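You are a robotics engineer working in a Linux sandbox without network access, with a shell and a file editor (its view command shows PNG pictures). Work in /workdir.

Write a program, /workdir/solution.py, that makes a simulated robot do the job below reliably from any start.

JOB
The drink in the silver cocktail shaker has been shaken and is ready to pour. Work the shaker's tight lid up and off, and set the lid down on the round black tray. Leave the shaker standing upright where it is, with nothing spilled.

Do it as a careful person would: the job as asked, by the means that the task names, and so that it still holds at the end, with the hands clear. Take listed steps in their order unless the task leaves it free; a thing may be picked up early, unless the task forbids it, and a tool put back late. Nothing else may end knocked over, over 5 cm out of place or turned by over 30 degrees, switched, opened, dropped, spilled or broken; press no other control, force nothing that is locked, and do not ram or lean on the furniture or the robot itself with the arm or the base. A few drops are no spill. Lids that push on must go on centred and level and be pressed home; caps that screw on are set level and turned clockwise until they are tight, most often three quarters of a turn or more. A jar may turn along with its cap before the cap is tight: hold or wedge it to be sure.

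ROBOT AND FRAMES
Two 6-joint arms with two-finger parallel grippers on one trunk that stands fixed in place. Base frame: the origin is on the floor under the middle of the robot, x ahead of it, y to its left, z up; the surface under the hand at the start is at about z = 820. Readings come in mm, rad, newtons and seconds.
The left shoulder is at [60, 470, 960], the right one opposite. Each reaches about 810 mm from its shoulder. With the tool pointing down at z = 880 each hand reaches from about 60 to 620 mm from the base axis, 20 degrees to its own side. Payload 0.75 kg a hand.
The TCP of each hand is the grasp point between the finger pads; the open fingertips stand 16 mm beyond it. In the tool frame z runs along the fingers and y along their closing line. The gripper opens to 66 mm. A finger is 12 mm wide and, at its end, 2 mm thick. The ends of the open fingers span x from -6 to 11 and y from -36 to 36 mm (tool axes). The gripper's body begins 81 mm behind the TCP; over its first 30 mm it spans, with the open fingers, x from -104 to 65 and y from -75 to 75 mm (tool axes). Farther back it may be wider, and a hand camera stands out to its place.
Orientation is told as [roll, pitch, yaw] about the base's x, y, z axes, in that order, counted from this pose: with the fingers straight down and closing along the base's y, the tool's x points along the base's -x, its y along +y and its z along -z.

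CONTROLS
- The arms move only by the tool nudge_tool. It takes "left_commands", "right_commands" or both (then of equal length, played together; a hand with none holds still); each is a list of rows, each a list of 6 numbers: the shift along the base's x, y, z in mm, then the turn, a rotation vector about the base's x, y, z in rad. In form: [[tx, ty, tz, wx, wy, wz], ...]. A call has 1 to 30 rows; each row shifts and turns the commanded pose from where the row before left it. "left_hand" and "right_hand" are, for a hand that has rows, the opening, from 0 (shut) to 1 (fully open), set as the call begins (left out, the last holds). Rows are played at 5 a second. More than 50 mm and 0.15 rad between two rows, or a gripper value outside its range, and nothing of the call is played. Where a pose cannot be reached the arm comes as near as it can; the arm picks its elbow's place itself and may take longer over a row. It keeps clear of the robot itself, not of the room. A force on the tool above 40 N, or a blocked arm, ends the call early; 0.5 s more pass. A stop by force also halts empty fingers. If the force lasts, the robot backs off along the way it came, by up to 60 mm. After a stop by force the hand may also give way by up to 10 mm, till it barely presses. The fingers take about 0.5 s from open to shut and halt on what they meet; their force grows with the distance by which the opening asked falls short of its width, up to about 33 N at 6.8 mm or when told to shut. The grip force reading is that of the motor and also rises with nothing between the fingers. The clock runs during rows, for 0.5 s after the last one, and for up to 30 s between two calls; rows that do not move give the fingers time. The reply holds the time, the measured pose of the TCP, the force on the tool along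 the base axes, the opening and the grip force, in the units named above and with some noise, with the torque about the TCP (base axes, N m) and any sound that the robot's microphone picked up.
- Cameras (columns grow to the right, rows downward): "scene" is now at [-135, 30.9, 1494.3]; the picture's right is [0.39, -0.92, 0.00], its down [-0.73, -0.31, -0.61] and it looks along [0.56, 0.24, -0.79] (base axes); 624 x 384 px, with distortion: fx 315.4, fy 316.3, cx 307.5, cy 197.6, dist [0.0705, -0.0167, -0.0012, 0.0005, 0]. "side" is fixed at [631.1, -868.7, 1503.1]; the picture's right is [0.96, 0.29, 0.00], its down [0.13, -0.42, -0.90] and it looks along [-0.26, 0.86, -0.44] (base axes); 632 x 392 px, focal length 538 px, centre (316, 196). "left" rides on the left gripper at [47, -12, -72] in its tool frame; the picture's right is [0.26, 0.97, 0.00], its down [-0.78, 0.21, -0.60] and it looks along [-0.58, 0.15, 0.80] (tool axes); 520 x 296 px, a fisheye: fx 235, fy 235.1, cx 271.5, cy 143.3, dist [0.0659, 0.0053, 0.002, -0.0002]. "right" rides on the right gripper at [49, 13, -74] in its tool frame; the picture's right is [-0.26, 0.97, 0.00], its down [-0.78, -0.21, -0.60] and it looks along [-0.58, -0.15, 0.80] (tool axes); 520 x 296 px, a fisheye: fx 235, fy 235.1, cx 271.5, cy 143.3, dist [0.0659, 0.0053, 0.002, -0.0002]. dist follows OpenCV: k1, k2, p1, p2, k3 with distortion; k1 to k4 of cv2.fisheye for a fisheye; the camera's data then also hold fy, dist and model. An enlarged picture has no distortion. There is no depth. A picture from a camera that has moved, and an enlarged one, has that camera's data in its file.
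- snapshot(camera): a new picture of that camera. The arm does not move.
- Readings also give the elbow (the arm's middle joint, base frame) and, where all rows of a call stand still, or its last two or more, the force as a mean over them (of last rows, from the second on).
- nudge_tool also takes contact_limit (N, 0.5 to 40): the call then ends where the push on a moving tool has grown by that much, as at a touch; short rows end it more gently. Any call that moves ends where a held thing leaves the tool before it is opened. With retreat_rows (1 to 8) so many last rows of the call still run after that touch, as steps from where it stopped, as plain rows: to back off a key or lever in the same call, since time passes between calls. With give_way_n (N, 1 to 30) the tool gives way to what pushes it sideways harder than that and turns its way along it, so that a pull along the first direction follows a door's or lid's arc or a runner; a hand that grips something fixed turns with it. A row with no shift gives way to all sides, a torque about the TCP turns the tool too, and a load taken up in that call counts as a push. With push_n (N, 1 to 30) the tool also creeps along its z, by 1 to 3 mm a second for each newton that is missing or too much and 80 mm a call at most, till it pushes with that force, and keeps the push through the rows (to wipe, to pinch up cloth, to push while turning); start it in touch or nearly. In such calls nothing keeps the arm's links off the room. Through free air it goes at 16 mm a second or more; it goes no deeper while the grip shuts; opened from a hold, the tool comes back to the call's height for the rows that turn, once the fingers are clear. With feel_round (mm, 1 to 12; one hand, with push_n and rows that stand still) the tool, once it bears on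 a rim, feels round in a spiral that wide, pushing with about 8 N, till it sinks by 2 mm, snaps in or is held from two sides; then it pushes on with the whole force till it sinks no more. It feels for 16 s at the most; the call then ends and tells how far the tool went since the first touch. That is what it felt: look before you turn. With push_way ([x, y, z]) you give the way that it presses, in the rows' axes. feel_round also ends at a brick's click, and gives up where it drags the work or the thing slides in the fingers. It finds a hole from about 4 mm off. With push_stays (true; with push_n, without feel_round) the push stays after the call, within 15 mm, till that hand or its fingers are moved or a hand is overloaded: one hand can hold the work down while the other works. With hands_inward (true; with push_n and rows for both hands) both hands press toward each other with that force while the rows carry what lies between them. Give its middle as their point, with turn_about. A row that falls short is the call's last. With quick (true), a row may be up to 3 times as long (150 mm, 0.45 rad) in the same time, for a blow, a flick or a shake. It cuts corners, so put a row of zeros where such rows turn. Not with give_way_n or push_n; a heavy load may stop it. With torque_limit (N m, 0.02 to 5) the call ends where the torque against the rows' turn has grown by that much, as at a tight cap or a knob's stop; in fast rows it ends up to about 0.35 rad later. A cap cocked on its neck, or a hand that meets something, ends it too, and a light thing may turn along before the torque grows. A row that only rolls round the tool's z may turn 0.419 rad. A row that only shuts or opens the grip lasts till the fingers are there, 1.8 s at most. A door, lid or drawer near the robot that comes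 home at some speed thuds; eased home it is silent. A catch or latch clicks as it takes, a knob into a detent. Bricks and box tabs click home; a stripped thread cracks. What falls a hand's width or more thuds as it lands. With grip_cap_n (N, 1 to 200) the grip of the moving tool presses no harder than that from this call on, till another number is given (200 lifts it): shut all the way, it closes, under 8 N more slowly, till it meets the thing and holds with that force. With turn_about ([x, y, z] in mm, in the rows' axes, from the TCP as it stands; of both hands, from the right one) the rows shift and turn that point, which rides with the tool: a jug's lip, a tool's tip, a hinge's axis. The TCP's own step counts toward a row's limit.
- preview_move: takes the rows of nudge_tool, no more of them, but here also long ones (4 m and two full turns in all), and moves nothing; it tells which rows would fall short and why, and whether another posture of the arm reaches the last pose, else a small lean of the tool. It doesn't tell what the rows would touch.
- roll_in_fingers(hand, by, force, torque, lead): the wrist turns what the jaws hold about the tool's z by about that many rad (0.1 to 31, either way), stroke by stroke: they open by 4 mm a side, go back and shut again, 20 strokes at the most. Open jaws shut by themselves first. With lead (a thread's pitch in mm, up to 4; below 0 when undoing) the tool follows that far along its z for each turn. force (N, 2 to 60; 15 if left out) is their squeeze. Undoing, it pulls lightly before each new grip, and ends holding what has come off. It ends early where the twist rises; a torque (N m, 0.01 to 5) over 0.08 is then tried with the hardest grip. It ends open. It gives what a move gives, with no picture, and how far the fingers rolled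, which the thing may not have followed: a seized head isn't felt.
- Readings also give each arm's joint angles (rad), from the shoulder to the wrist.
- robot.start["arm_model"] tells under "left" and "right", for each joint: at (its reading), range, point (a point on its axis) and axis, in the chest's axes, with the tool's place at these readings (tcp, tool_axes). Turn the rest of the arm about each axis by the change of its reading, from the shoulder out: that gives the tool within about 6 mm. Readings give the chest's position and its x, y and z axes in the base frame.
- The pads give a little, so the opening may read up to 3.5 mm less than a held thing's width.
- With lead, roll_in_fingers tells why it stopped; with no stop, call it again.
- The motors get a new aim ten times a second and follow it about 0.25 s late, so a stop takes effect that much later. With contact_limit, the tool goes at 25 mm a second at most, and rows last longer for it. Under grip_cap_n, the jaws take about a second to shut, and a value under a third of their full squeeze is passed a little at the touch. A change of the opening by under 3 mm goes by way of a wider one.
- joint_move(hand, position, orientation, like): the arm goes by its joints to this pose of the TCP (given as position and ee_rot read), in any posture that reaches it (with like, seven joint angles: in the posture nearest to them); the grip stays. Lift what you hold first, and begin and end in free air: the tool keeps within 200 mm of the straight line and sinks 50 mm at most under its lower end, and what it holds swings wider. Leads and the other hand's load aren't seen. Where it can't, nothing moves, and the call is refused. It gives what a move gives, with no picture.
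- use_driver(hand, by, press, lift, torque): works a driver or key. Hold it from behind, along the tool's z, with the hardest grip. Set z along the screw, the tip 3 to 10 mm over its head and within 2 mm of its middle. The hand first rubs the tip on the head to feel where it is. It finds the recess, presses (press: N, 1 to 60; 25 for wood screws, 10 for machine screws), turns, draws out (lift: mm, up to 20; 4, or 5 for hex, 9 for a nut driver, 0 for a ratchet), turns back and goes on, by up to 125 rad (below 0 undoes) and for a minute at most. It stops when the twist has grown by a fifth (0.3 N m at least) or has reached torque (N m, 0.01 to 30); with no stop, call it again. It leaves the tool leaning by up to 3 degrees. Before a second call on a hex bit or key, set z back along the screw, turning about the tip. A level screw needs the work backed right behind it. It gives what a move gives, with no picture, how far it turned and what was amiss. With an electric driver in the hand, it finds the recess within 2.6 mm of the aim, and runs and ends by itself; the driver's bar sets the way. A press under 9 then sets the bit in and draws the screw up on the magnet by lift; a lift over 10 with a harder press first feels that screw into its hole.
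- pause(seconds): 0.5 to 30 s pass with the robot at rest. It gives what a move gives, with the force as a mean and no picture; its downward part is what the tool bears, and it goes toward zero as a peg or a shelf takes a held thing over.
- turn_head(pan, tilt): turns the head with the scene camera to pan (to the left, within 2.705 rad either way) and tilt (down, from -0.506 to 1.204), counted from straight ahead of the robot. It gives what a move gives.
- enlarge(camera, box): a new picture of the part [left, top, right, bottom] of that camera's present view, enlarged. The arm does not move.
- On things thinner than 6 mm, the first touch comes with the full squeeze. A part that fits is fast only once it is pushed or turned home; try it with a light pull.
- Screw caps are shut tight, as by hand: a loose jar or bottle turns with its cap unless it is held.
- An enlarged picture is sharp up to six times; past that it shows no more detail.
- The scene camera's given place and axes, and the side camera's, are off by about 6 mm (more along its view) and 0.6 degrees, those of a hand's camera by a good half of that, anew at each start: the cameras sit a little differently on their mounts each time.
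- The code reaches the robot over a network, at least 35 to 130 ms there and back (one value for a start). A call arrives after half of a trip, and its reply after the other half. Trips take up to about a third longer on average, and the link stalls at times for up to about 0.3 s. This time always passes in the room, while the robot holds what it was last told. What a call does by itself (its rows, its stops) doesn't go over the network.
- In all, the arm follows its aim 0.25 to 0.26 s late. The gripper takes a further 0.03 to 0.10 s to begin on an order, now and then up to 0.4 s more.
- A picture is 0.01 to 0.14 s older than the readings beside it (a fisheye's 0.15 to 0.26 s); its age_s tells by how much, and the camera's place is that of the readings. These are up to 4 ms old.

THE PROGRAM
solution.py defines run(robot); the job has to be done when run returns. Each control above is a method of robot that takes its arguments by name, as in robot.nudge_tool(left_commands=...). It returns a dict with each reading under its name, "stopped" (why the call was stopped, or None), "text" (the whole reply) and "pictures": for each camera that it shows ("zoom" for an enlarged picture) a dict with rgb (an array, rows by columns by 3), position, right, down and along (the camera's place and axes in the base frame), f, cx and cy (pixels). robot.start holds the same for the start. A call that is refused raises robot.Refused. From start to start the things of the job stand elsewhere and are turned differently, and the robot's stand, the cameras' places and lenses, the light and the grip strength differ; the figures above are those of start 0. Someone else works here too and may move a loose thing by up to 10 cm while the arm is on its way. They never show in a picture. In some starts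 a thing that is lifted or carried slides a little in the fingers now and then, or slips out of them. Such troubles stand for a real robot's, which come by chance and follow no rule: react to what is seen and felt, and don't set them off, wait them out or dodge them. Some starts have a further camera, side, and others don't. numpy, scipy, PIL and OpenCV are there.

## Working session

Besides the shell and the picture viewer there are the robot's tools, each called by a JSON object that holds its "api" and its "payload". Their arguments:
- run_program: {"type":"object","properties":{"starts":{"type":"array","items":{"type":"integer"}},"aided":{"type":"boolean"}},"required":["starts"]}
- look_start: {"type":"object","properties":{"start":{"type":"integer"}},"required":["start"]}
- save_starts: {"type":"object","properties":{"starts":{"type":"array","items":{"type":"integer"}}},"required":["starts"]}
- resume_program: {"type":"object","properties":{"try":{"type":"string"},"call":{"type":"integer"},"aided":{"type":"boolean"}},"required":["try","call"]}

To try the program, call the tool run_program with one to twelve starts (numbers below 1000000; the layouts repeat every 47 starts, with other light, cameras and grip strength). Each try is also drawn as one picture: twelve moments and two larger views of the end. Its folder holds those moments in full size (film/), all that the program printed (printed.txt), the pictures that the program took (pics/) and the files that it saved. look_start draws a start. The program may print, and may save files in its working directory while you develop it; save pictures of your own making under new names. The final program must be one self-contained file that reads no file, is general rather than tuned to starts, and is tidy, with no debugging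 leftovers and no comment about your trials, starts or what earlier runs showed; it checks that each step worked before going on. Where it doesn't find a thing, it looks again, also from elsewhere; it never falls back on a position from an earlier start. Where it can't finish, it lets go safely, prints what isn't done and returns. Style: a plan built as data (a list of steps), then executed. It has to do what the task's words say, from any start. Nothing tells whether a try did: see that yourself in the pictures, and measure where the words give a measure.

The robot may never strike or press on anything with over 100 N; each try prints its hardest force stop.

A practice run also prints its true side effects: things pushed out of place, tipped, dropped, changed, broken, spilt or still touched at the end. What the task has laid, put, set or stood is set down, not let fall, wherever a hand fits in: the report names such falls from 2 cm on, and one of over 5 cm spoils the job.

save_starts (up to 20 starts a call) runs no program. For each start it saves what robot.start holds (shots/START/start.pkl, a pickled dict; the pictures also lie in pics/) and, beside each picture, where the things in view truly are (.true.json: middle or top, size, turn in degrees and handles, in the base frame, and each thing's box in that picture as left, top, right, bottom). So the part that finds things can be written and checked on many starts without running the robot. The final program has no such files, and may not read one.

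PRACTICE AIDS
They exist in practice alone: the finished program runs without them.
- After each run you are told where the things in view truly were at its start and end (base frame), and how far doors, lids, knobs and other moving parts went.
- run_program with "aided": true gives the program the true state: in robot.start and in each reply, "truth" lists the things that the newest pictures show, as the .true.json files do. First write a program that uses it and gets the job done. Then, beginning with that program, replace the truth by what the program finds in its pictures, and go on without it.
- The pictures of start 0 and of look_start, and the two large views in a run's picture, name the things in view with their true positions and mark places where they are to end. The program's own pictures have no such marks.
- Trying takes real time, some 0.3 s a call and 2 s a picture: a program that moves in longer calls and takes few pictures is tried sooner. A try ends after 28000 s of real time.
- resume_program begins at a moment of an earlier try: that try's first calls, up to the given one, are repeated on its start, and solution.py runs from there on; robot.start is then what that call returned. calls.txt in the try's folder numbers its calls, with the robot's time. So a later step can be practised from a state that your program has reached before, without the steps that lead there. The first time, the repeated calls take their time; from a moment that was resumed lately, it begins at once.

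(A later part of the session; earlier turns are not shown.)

View /workdir/pics/s.png

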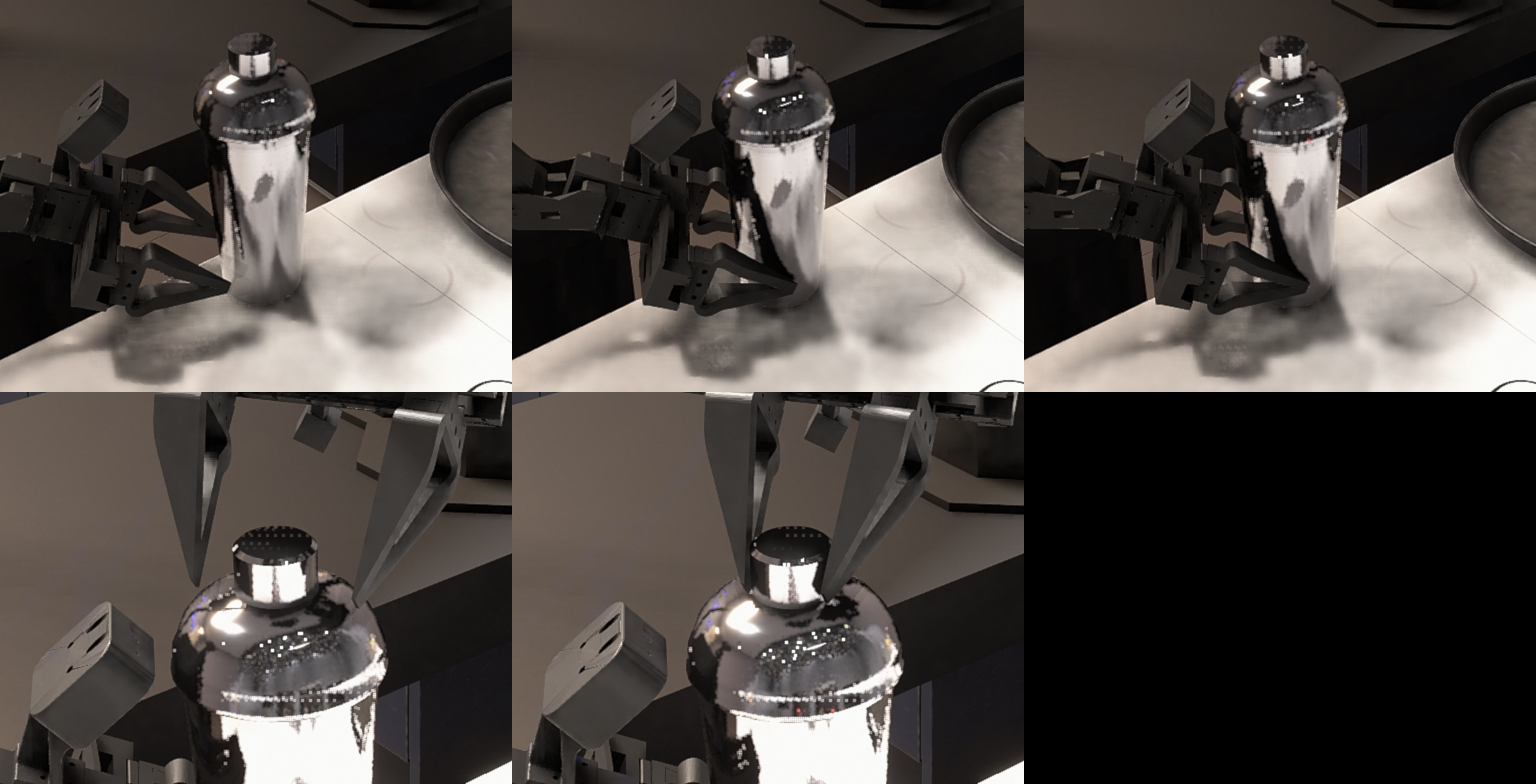

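```bash
cd /workdir && ls && cat base.py && cat ctl.py && cat e1.py && cat mk.sh
```

```text
base.py
ctl.py
data.py
e1.py
fits.py
kin.py
mk.sh
pics
prof.py
q.py
res.pkl
res2.pkl
runs
shots
solution.py
start0
t1.py
t2.py
t3.py
tab.py
vis.py
viz.py
import numpy as np, pickle, cv2, time
from scipy.spatial.transform import Rotation as Rot
np.set_printoptions(precision=1,suppress=True,linewidth=170)
R0=np.diag([-1.,1,-1])
SH={'left':np.array([60.,470]),'right':np.array([60.,-470])}
def tool(yaw,pitch):
    z=np.array([np.cos(yaw)*np.cos(pitch),np.sin(yaw)*np.cos(pitch),-np.sin(pitch)])
    y=np.array([-np.sin(yaw),np.cos(yaw),0])
    return np.c_[np.cross(y,z),y,z]
def pose(r,h):
    return np.array(r[h+'_position'],float),Rot.from_euler('xyz',r[h+'_ee_rot']).as_matrix()@R0
def rv(R): return Rot.from_matrix(R).as_rotvec()
class B:
    def __init__(s,robot):
        s.robot=robot; s.r=robot.start; s.cmd={h:pose(s.r,h) for h in SH}; s.log=[]; s.T={}; s.tr(s.r)
    def tr(s,r):
        for t in r.get('truth',[]) or []: s.T[t['name']]=t
    def note(s,r,tag=''):
        s.tr(r)
        if 'left_position' in r: s.r=r
        s.log.append((tag,r))
        o=f"[{len(s.log)}] {tag} t={r.get('time_s')} stop={r.get('stopped')}"
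        if 'left_position' in r:
            for h in SH:
                p,R=pose(r,h)
                o+=f"\n    {h[0]} p{p} dp{p-s.cmd[h][0]} dR{np.degrees(rv(R@s.cmd[h][1].T))} F{np.array(r[h+'_force'])} M{r[h+'_moment']} w{r[h+'_width']} g{r[h+'_grasp_force']}"
        for t in r.get('truth',[]) or []:
            if 'shaker' in t['name']: o+=f"\n    {t['name']} {t['centre']} yaw {t['yaw']} tilt {t['tilt']}"
        for l in r['text'].split('\n'):
            if not l.startswith(('left_','right_','time_s','chest','head','left joints','right joints','taken')) and 'of its own' not in l: o+='\n    # '+l
        open('log.txt','a').write(o+'\n'); return r
    def go(s,tag='',step=35,ang=.12,hold=1,**kw):
        tg={h:kw.pop(h) for h in SH if h in kw}
        d={h:np.r_[p-s.cmd[h][0],rv(R@s.cmd[h][1].T)] for h,(p,R) in tg.items()}
        n=max(1,*[int(np.ceil(max(np.linalg.norm(v[:3])/step,np.linalg.norm(v[3:])/ang))) for v in d.values()])
        for h in tg:
            kw[h+'_commands']=[list(map(float,d[h]/n))]*n+[[0.]*6]*hold; s.cmd[h]=tg[h]
        return s.note(s.robot.nudge_tool(**kw),tag)
    def snap(s,c): return s.note(s.robot.snapshot(camera=c),'snap '+c)
    def zoom(s,cam,p,half,c=None):
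        c=c or s.robot.start['pictures'][cam]
        d=np.array(p,float)-c['position']; x,y,z=d@c['right'],d@c['down'],d@c['along']
        u,v,h=c['cx']+c['f']*x/z,c['cy']+c['f']*y/z,half*c['f']/z
        H,W=c['rgb'].shape[:2]
        return s.note(s.robot.enlarge(camera=cam,box=[int(max(0,u-h)),int(max(0,v-h)),int(min(W,u+h)),int(min(H,v+h))]),'zoom '+cam)
    def save(s): pickle.dump(s.log,open('log.pkl','wb'))
from scipy.optimize import least_squares
def fk(M,h,q):
    m=M[h]; R=np.eye(3); t=np.zeros(3)
    for i in (0,1,3,4,5,6):
        a=np.array(m['axis'][i]); p=np.array(m['point'][i])
        Ri=Rot.from_rotvec(a/np.linalg.norm(a)*(q[i]-m['at'][i])).as_matrix()
        t=R@(p-Ri@p)+t; R=R@Ri
    return R@np.array(m['tcp'])+t+[0,0,960], R@np.array(m['tool_axes']).T
def ik(M,h,p,R,q0=None):
    lo,hi=np.array(M[h]['range']).T; idx=[0,1,3,4,5,6]
    q=np.array(q0 if q0 is not None else [0.9,0,0,1.5,0,0.3,0.],float)
    def f(x):
        q[idx]=x; P,Rr=fk(M,h,q)
        return np.r_[P-p,200*rv(Rr@R.T)]
    r=least_squares(f,q[idx],bounds=(lo[idx],hi[idx])); f(r.x)
    return q.copy(),np.linalg.norm(r.fun)
def jm(s,h,p,R,q0=None):
    q,e=ik(s.M,h,p,R,q0)
    s.cmd[h]=(p,R)
    r=s.note(s.robot.joint_move(hand=h,position=list(map(float,p)),orientation=Rot.from_matrix(R@R0.T).as_euler('xyz').tolist(),like=q.tolist()),'jm '+h)
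    return r
B.jm=jm
def settle(s,h,p,R,n=4,tol=1.0,**kw):
    for i in range(n):
        P,Rm=pose(s.r,h)
        if np.linalg.norm(P-p)<tol and np.linalg.norm(rv(R@Rm.T))<.01: break
        s.go('settle',**{h:(s.cmd[h][0]+p-P,R@Rm.T@s.cmd[h][1])},**kw)
B.settle=settle
def rel(s,h,d=(0,0,0),w=(0,0,0),tag='rel',**kw):
    return s.go(tag,**{h:(s.cmd[h][0]+np.array(d,float),Rot.from_rotvec(w).as_matrix()@s.cmd[h][1])},**kw)
B.rel=rel
def side(s,p,half=130):
    if not hasattr(s,'sc'): s.sc=s.snap('side')['pictures']['side']
    return s.zoom('side',p,half,s.sc)
B.side=side
W=[BODY,DOME,KNOB]
def lg(*a): open('log.txt','a').write(' '.join(map(str,a))+'\n')
def see(b,h,foot,Rs,spread,box):
    c=b.note(b.robot.enlarge(camera=h,box=box),'z'+h[0])['pictures']['zoom']
    p,R=pose(b.r,h); w=b.r[h+'_width']
    if h not in b.mount: b.mount[h],s=mount_error(c,p,R,w); lg('mount',h,b.mount[h],s)
    c=dict(c,position=c['position']-R@b.mount[h])
    f,Rs,s=fit(c,foot,Rs,spread,W,RINGS,80 if h=='right' else 175,finger_mask(c,p,R,w))
    b.n=getattr(b,'n',0)+1; cv2.imwrite(f'fit{b.n:02d}.png',show(c,f,Rs,W,RINGS,1,f'{h} {s:.2f}'))
    g=f+Rs[:,2]*(30 if h=='right' else 203)
    lg('>> see',h,round(s,3),'pt',g,'tilt',np.degrees(Rs[:2,2]),'in tool',(g-p)@R,'tcp h',round((p-f)@Rs[:,2],1),'axis in tool',np.degrees(np.arcsin(Rs[:,2]@R)))
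    return f,Rs
def reach(b,h,p,R,n=6,tol=(1.5,.7,1.5),step=25,**kw):
    for i in range(n):
        P,Rm=pose(b.r,h); w=rv(R@Rm.T)
        if (abs((p-P)@R)<tol).all() and np.linalg.norm(w)<.025: break
        if i and np.linalg.norm(w)<.02: w=w*0
        b.go('reach',step=step,**{h:(b.cmd[h][0]+p-P,Rot.from_rotvec(w).as_matrix()@b.cmd[h][1])},**kw)
    lg('>> reach',h,i,(pose(b.r,h)[0]-p)@R)
def grasp_pose(h,f,Rs,pitch,height,back):
    g=f+Rs[:,2]*height
    yaw=np.arctan2(*(g[:2]-SH[h])[::-1]); T=tool(yaw,pitch)
    return g-back*(Rs@np.array([np.cos(yaw),np.sin(yaw),0])),Rs@T
def run(robot):
    b=B(robot); b.M=robot.start['arm_model']; b.mount={}; S=np.array(b.T['cocktail shaker']['centre'][:2])
    f=np.r_[S,820.]; I=np.eye(3); pr=np.radians(23); pl=np.radians(40)
    b.go('lift',left=(b.cmd['left'][0]+[0,0,30],b.cmd['left'][1]),right=(b.cmd['right'][0]+[0,0,30],b.cmd['right'][1]))
    b.jm('left',*grasp_pose('left',f,I,pl,310,170))
    b.jm('right',*grasp_pose('right',f,I,pr,180,170))
    b.jm('right',*grasp_pose('right',f,I,pr,80,130))
    fr,Rr=see(b,'right',f,I,[16,16,14,.06,.06],[120,0,420,260])
    reach(b,'right',*grasp_pose('right',fr,Rr,pr,50,80),n=3)
    fr,Rr=see(b,'right',fr,Rr,[4,4,4,.03,.03],[120,0,420,260])
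    reach(b,'right',*grasp_pose('right',fr,Rr,pr,36,45))
    fr,Rr=see(b,'right',fr,Rr,[3,3,3,.03,.03],[120,0,420,260])
    b.side(np.r_[S,900],150)
    for back in (32,22,14,8):
        reach(b,'right',*grasp_pose('right',fr,Rr,pr,34,back),step=5,n=3)
    see(b,'right',fr,Rr,[3,3,3,.03,.03],[120,0,420,260])
    b.side(np.r_[S,900],150)
    b.rel('right',right_hand=0,hold=5)
    see(b,'right',fr,Rr,[3,3,3,.03,.03],[120,0,420,260])
    b.side(np.r_[S,900],150)
    reach(b,'left',*grasp_pose('left',f,I,pl,205,110),n=2)
    fl,Rl=see(b,'left',f,I,[16,16,16,.06,.06],[120,0,420,170])
    reach(b,'left',*grasp_pose('left',fl,Rl,pl,215,45),n=4)
    fl,Rl=see(b,'left',fl,Rl,[4,4,4,.03,.03],[120,0,420,170])
    reach(b,'left',*grasp_pose('left',fl,Rl,pl,212,20),n=3,step=8)
    reach(b,'left',*grasp_pose('left',fl,Rl,pl,210,3),n=5,step=5)
    fl,Rl=see(b,'left',fl,Rl,[4,4,4,.03,.03],[120,0,420,170])
    b.side(np.r_[S,1010],80)
    b.rel('left',left_hand=0,hold=5)
    b.side(np.r_[S,1010],80)
    b.save()
cat base.py vis.py ctl.py ${1:-e1.py} > solution.py
```

```bash
cd /workdir && cat vis.py && cat fits.py viz.py data.py kin.py
```

```text
import numpy as np, cv2
from scipy.spatial.transform import Rotation as Rot

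BODY=[(4,31.2),(80,35.6),(155.5,40.8)]
DOME=[(160.5,43.1),(166,42.7),(171,41.3),(177,38.6),(183,34.5),(188.4,28),(190.6,22),(191.5,16.5)]
KNOB=[(191.5,16.8),(211,16.8)]
RINGS=[(0.8,29.8),(157.8,44.6),(213,15.2)]

def project(cam,P):
    d=(np.asarray(P,np.float32)-np.float32(cam['position']))@np.float32([cam['right'],cam['down'],cam['along']]).T
    z=np.maximum(d[...,2],1.)
    a,b=d[...,0]/z,d[...,1]/z
    if cam.get('model')=='radial':
        k1,k2,p1,p2,k3=cam['dist']; r2=np.minimum(a*a+b*b,3.); g=1+r2*(k1+r2*(k2+r2*k3))
        a,b=a*g+2*p1*a*b+p2*(r2+2*a*a),b*g+p1*(r2+2*b*b)+2*p2*a*b
    return np.stack([cam['cx']-.5+cam['f']*a,cam['cy']-.5+cam.get('fy',cam['f'])*b],-1).astype(np.float32)

def outline(eye,walls,rings,gap=3.):
    reach,bearing=np.hypot(*eye[:2]),np.arctan2(eye[1],eye[0])
    pts,tans=[],[]
    for wall in walls:
        wall=np.array(wall,float)
        arc=np.r_[0,np.cumsum(np.hypot(*np.diff(wall,axis=0).T))]
        s=np.linspace(0,arc[-1],400)
        at=lambda s:np.c_[np.interp(s,arc,wall[:,0]),np.interp(s,arc,wall[:,1])]
        (h,r),(dh,dr)=at(s).T,(at(s+3)-at(s-3)).T
        c=(r-dr/np.maximum(dh,1e-3)*(h-eye[2]))/reach
        ok=abs(c)<1
        if not ok.any(): continue
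        for side in (-1,1):
            a=bearing+side*np.arccos(c[ok])
            p=np.c_[r[ok]*np.cos(a),r[ok]*np.sin(a),h[ok]]
            n=np.c_[dh[ok]*np.cos(a),dh[ok]*np.sin(a),-dr[ok]]
            t=np.cross(n,p-eye); t/=np.linalg.norm(t,axis=1)[:,None]
            run=np.r_[0,np.cumsum(abs((np.diff(p,axis=0)*t[1:]).sum(1)))]
            keep=np.unique(np.searchsorted(run,np.arange(min(gap/2,run[-1]),run[-1]+1e-9,gap)))
            pts.append(p[keep]); tans.append(t[keep])
    for h,r,*_ in rings:
        a=np.linspace(0,2*np.pi,int(2*np.pi*r/gap),endpoint=False)+bearing
        pts.append(np.c_[r*np.cos(a),r*np.sin(a),h+0*a]); tans.append(np.c_[-np.sin(a),np.cos(a),0*a])
    pts,tans=np.vstack(pts),np.vstack(tans)
    solid=np.vstack(walls)
    sight=eye-pts; sight/=np.linalg.norm(sight,axis=1)[:,None]
    q=pts[:,None]+sight[:,None]*np.geomspace(2,220,40)[:,None]
    hidden=(np.hypot(q[...,0],q[...,1])<np.interp(q[...,2],solid[:,0],solid[:,1],left=0,right=0)-1.5).any(1)
    return pts[~hidden],tans[~hidden]

def edge_field(rgb,mask=None,sigma=1.1):
    img=cv2.GaussianBlur(np.sqrt(rgb.astype(np.float32).mean(2)+8)*16,(0,0),sigma)
    gx,gy=cv2.Sobel(img,-1,1,0,scale=1/8),cv2.Sobel(img,-1,0,1,scale=1/8)
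    g=np.hypot(gx,gy)+1e-6
    v,u=np.indices(g.shape,np.float32)
    near=[cv2.remap(g,u+s*gx/g,v+s*gy/g,cv2.INTER_LINEAR) for s in (-1,1)]
    w=(g>=np.maximum(*near))*g*g/(g*g+1.5**2)
    if mask is not None: w*=mask
    w[:3]=w[-3:]=w[:,:3]=w[:,-3:]=0
    a=np.arctan2(gy,gx)
    return np.dstack([w*np.cos(2*a),w*np.sin(2*a),w*np.cos(4*a),w*np.sin(4*a)]).astype(np.float32)

def soften(field,s):
    return (cv2.GaussianBlur(field,(0,0),s)-.7*cv2.GaussianBlur(field,(0,0),3*s+2))*(s*2.5/1.4)

def agreement(cam,field,P,T):
    uv=project(cam,P)
    d=project(cam,P+T)-uv
    n2=(d*d).sum(-1)+1e-9
    c,s=(d[...,1]**2-d[...,0]**2)/n2,-2*d[...,0]*d[...,1]/n2
    f=cv2.remap(field,uv[...,0],uv[...,1],cv2.INTER_LINEAR,borderValue=0)
    return .6*(f[...,0]*c+f[...,1]*s)+.4*(f[...,2]*(c*c-s*s)+f[...,3]*2*c*s)

def placed(x,foot,R,pivot):
    turn=Rot.from_rotvec(np.c_[x[:,3:5],np.zeros(len(x))]).as_matrix()@R
    return foot+R@pivot+x[:,:3]-turn@pivot,turn

def fit(cam,foot,R,spread,walls,rings,pivot,mask=None,count=12000,seed=0):
    rng=np.random.default_rng(seed)
    field=edge_field(cam['rgb'],mask)
    pivot=np.array([0,0,pivot],float); spread=np.array(spread,float)
    mm=np.linalg.norm(foot+R@pivot-cam['position'])/cam['f']
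    view=(foot+R@pivot-cam['position']); view/=np.linalg.norm(view)
    x=rng.uniform(-2,2,(count,5))*spread; x[0]=0
    best=np.zeros((1,5))
    for blur,gap,keep,n in [(6,7,300,0),(5,7,200,6000),(3.5,6,100,5000),(2.5,5,60,4000),(1.8,4,30,3000),(1.3,3,10,2000),(1,2,4,800),(1,2,1,800),(.9,2,1,600)]:
        if n:
            step=rng.normal(size=(n,5))*blur*mm*[1,1,1,1/60,1/60]*rng.uniform(.15,1,(n,1))
            step[:,:3]+=view*rng.normal(size=(n,1))*blur*mm*2
            step=np.clip(step,-spread,spread)
            x=np.vstack([x,x[rng.integers(len(x),size=n)]+step])
        f0,R0=placed(best,foot,R,pivot)
        P,T=outline((cam['position']-f0[0])@R0[0],walls,rings,gap)
        soft=soften(field,blur)
        f,turn=placed(x,foot,R,pivot); turn=np.float32(turn).transpose(0,2,1)
        score=np.concatenate([agreement(cam,soft,np.float32(P)@turn[i:i+2000]+np.float32(f[i:i+2000,None]),np.float32(T)@turn[i:i+2000]).mean(1) for i in range(0,len(x),2000)])
        order=np.argsort(-score+.002*((x/(spread+1e-9))**2).sum(1))[:keep]
        x=x[order]; best=x[:1]; top=score[order[0]]
    f,turn=placed(best,foot,R,pivot)
    return f[0],turn[0],float(top)

def show(cam,foot,R,walls,rings,k=1,txt=''):
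    im=cv2.resize(np.ascontiguousarray(cam['rgb'][...,::-1]),None,fx=k,fy=k,interpolation=cv2.INTER_CUBIC)
    P,T=outline((cam['position']-foot)@R,walls,rings,4)
    for p in project(cam,P@R.T+foot):
        if abs(p).max()<5000: cv2.circle(im,tuple((((p+.5)*k-.5)*16).astype(int)),int(16*max(1,k*.7)),(0,255,0),-1,cv2.LINE_AA,4)
    cv2.putText(im,txt,(5,18),0,.55,(0,255,255),2)
    return im

FINGER_EDGES=[((7.4,0,16),(-2.4,0,16),10),((-2.4,0,16),(-10.6,0,-25),20),((7.4,1.8,16),(13.4,11.2,-10),20),((7.4,0,16),(13.8,0,-10),8)]
def finger_edges(width):
    P,T=[],[]
    for s in (-1,1):
        for a,b,n in FINGER_EDGES:
            a,b=(np.array([a,b],float)+[0,width/2,0])*[1,s,1]
            P.append(a+(b-a)*np.linspace(.05,.95,n)[:,None]); T.append(np.tile((b-a)/np.linalg.norm(b-a),(n,1)))
    return np.vstack(P),np.vstack(T)
def mount_error(cam,p,R,width):
    rng=np.random.default_rng(0); field=edge_field(cam['rgb']); P,T=finger_edges(width); P,T=P@R.T+p,T@R.T
    x=rng.uniform(-12,12,(6000,3))
    for blur,keep,step in [(5,60,2.),(3,20,1.2),(2,5,.6),(1,1,.3),(1,1,.1),(1,1,0)]:
        score=agreement(cam,soften(field,blur),P+(x@R.T)[:,None],T[None]).mean(1)
        x=x[np.argsort(-score)[:keep]]
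        x=np.vstack([x,x[rng.integers(keep,size=1500)]+rng.normal(size=(1500,3))*step])
    return x[0],float(score.max())
def finger_mask(cam,p,R,width):
    mask=np.ones(cam['rgb'].shape[:2],np.uint8)
    for s in (-1,1):
        c=(np.array([(8.2,-.8,16.5),(-3.2,-.8,16.5),(8.2,2.6,16.5),(-15,-.8,-40),(21,-.8,-35),(21,21,-35),(-15,21,-35)])+[0,width/2,0])*[1,s,1]
        cv2.fillConvexPoly(mask,cv2.convexHull(project(cam,c@R.T+p).clip(-5000,5000).astype(np.int32)),0)
    return mask
import sys,glob,cv2,pickle
from viz import sheet,draw
d=sys.argv[1]; ims=[cv2.imread(f) for f in sorted(glob.glob(d+'/fit*.png'))]
if ims: sheet(ims,'pics/f.png',4)
L=pickle.load(open(d+'/log.pkl','rb'))
ims=[draw(c,None,1.)[:,60:-60] for t,r in L for c in r['pictures'].values() if t in('zoom side','zoom scene')]
if ims: sheet(ims,'pics/s.png',3)
import cv2,json,numpy as np,pickle,sys
PROF=[(0,29),(2,30.5),(40,33),(80,35.5),(120,38),(156,40.5),(157,43),(166,43),(178,40),(188,33),(194,24),(196,17),(213,17)]
def project(c,P):
    d=np.asarray(P,float)-np.array(c['position']); x,y,z=d@np.array(c['right']),d@np.array(c['down']),d@np.array(c['along'])
    m=c.get('model')
    if m=='fisheye':
        r=np.hypot(x,y)+1e-9; t=np.arctan2(r,z); k=c['dist']; td=t*(1+k[0]*t**2+k[1]*t**4+k[2]*t**6+k[3]*t**8); a,b=x/r*td,y/r*td
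    else:
        a,b=x/z,y/z
        if m=='radial':
            k1,k2,p1,p2,k3=c['dist']; r2=a*a+b*b; g=1+k1*r2+k2*r2**2+k3*r2**3
            a,b=a*g+2*p1*a*b+p2*(r2+2*a*a),b*g+p1*(r2+2*b*b)+2*p2*a*b
    return np.stack([c['cx']+c['f']*a,c['cy']+c.get('fy',c['f'])*b],-1)
def draw(c,S,k=2,extra=None,prof=PROF):
    im=cv2.resize(np.ascontiguousarray(c['rgb'][...,::-1]),None,fx=k,fy=k,interpolation=cv2.INTER_CUBIC)
    a=np.linspace(0,2*np.pi,50)
    if S is not None:
      for z,r in prof:
        for p in project(c,np.c_[S[0]+r*np.cos(a),S[1]+r*np.sin(a),(S[2] if len(S)>2 else 820)+z+0*a]):
            if abs(p).max()<1e4: cv2.circle(im,tuple(((p+.5)*k).astype(int)),1,(0,255,0),-1)
    for P in extra if extra is not None else []:
        p=project(c,P)
        if abs(p).max()<1e4: cv2.circle(im,tuple(((p+.5)*k).astype(int)),3,(0,0,255),-1)
    return im
def sheet(ims,name,cols=2):
    H=max(i.shape[0] for i in ims); W=max(i.shape[1] for i in ims)
    ims=[np.pad(i,((0,H-i.shape[0]),(0,W-i.shape[1]),(0,0))) for i in ims]
    while len(ims)%cols: ims.append(ims[0]*0)
    cv2.imwrite(name,np.vstack([np.hstack(ims[i:i+cols]) for i in range(0,len(ims),cols)]))
if __name__=='__main__':
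    from base import pose
    L=pickle.load(open(sys.argv[1]+'/log.pkl','rb')); ims=[]; last=None; S=None
    ov=len(sys.argv)>2
    for t,r in L:
        if 'left_position' in r: last=r
        for x in r.get('truth',[]):
            if x['name']=='cocktail shaker': S=x['centre'][:2]
        for n,c in r['pictures'].items():
            ex=[]
            if last and ov:
                for h in ('left','right'):
                    p,R=pose(last,h); w=last[h+'_width']/2
                    ex+=[p+R@[2.5,s*(w+1),16] for s in (-1,1)]
            im=draw(c,S if ov else None,1.5 if c['rgb'].shape[1]>600 else 1.8,ex); cv2.putText(im,t,(5,20),0,.7,(0,255,255),2); ims.append(im)
    sheet(ims,'pics/s.png')
import pickle,glob
def items(pat):
    for d in sorted(glob.glob(pat)):
        L=pickle.load(open(d+'/log.pkl','rb')); S=None; last=None
        for i,(t,r) in enumerate(L):
            if 'left_position' in r: last=r
            for x in r.get('truth',[]):
                if x['name']=='cocktail shaker': S=x['centre'][:2]
            for n,c in r['pictures'].items(): yield d,i,t,c,S,last
import numpy as np, pickle
from scipy.spatial.transform import Rotation as Rot
from scipy.optimize import least_squares
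M=pickle.load(open('/workdir/shots/0/start.pkl','rb'))['arm_model']
def fk(h,q,M=M):
    m=M[h]; R=np.eye(3); t=np.zeros(3); pts=[]
    for i in range(7):
        a=np.array(m['axis'][i]); p=np.array(m['point'][i])
        pts.append(R@p+t+[0,0,960])
        if np.linalg.norm(a)<.5: continue
        Ri=Rot.from_rotvec(a/np.linalg.norm(a)*(q[i]-m['at'][i])).as_matrix()
        t=R@(p-Ri@p)+t; R=R@Ri
    return R@np.array(m['tcp'])+t+[0,0,960], R@np.array(m['tool_axes']).T, pts
def tool(yaw,pitch):
    z=np.array([np.cos(yaw)*np.cos(pitch),np.sin(yaw)*np.cos(pitch),-np.sin(pitch)])
    y=np.array([-np.sin(yaw),np.cos(yaw),0])
    return np.c_[np.cross(y,z),y,z]
def ik(h,p,R,q0=None):
    lo,hi=np.array(M[h]['range']).T; idx=[0,1,3,4,5,6]
    q=np.array(q0 if q0 is not None else [0.9,0,0,1.5,0,0.3,0.],float)
    def f(x):
        q[idx]=x; P,Rr,_=fk(h,q)
        return np.r_[P-p,200*Rot.from_matrix(Rr@R.T).as_rotvec()]
    r=least_squares(f,q[idx],bounds=(lo[idx],hi[idx])); f(r.x)
    return q.copy(),np.linalg.norm(r.fun)
if __name__=='__main__':
    np.set_printoptions(precision=2,suppress=True)
    for s in [(331,-48),(358,-3),(589,47),(512,-126),(420,189),(409,-111),(356,82)]:
        for h,sy,z,ps in [('left',470,1023,(20,30,45)),('right',-470,855,(10,20,30))]:
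            yaw=np.arctan2(s[1]-sy,s[0]-60)
            for pit in ps:
                q,e=ik(h,np.r_[s,z],tool(yaw,np.radians(pit)))
                print(s,h,pit,round(np.degrees(yaw)),q,round(e,1),fk(h,q)[2][5])
```

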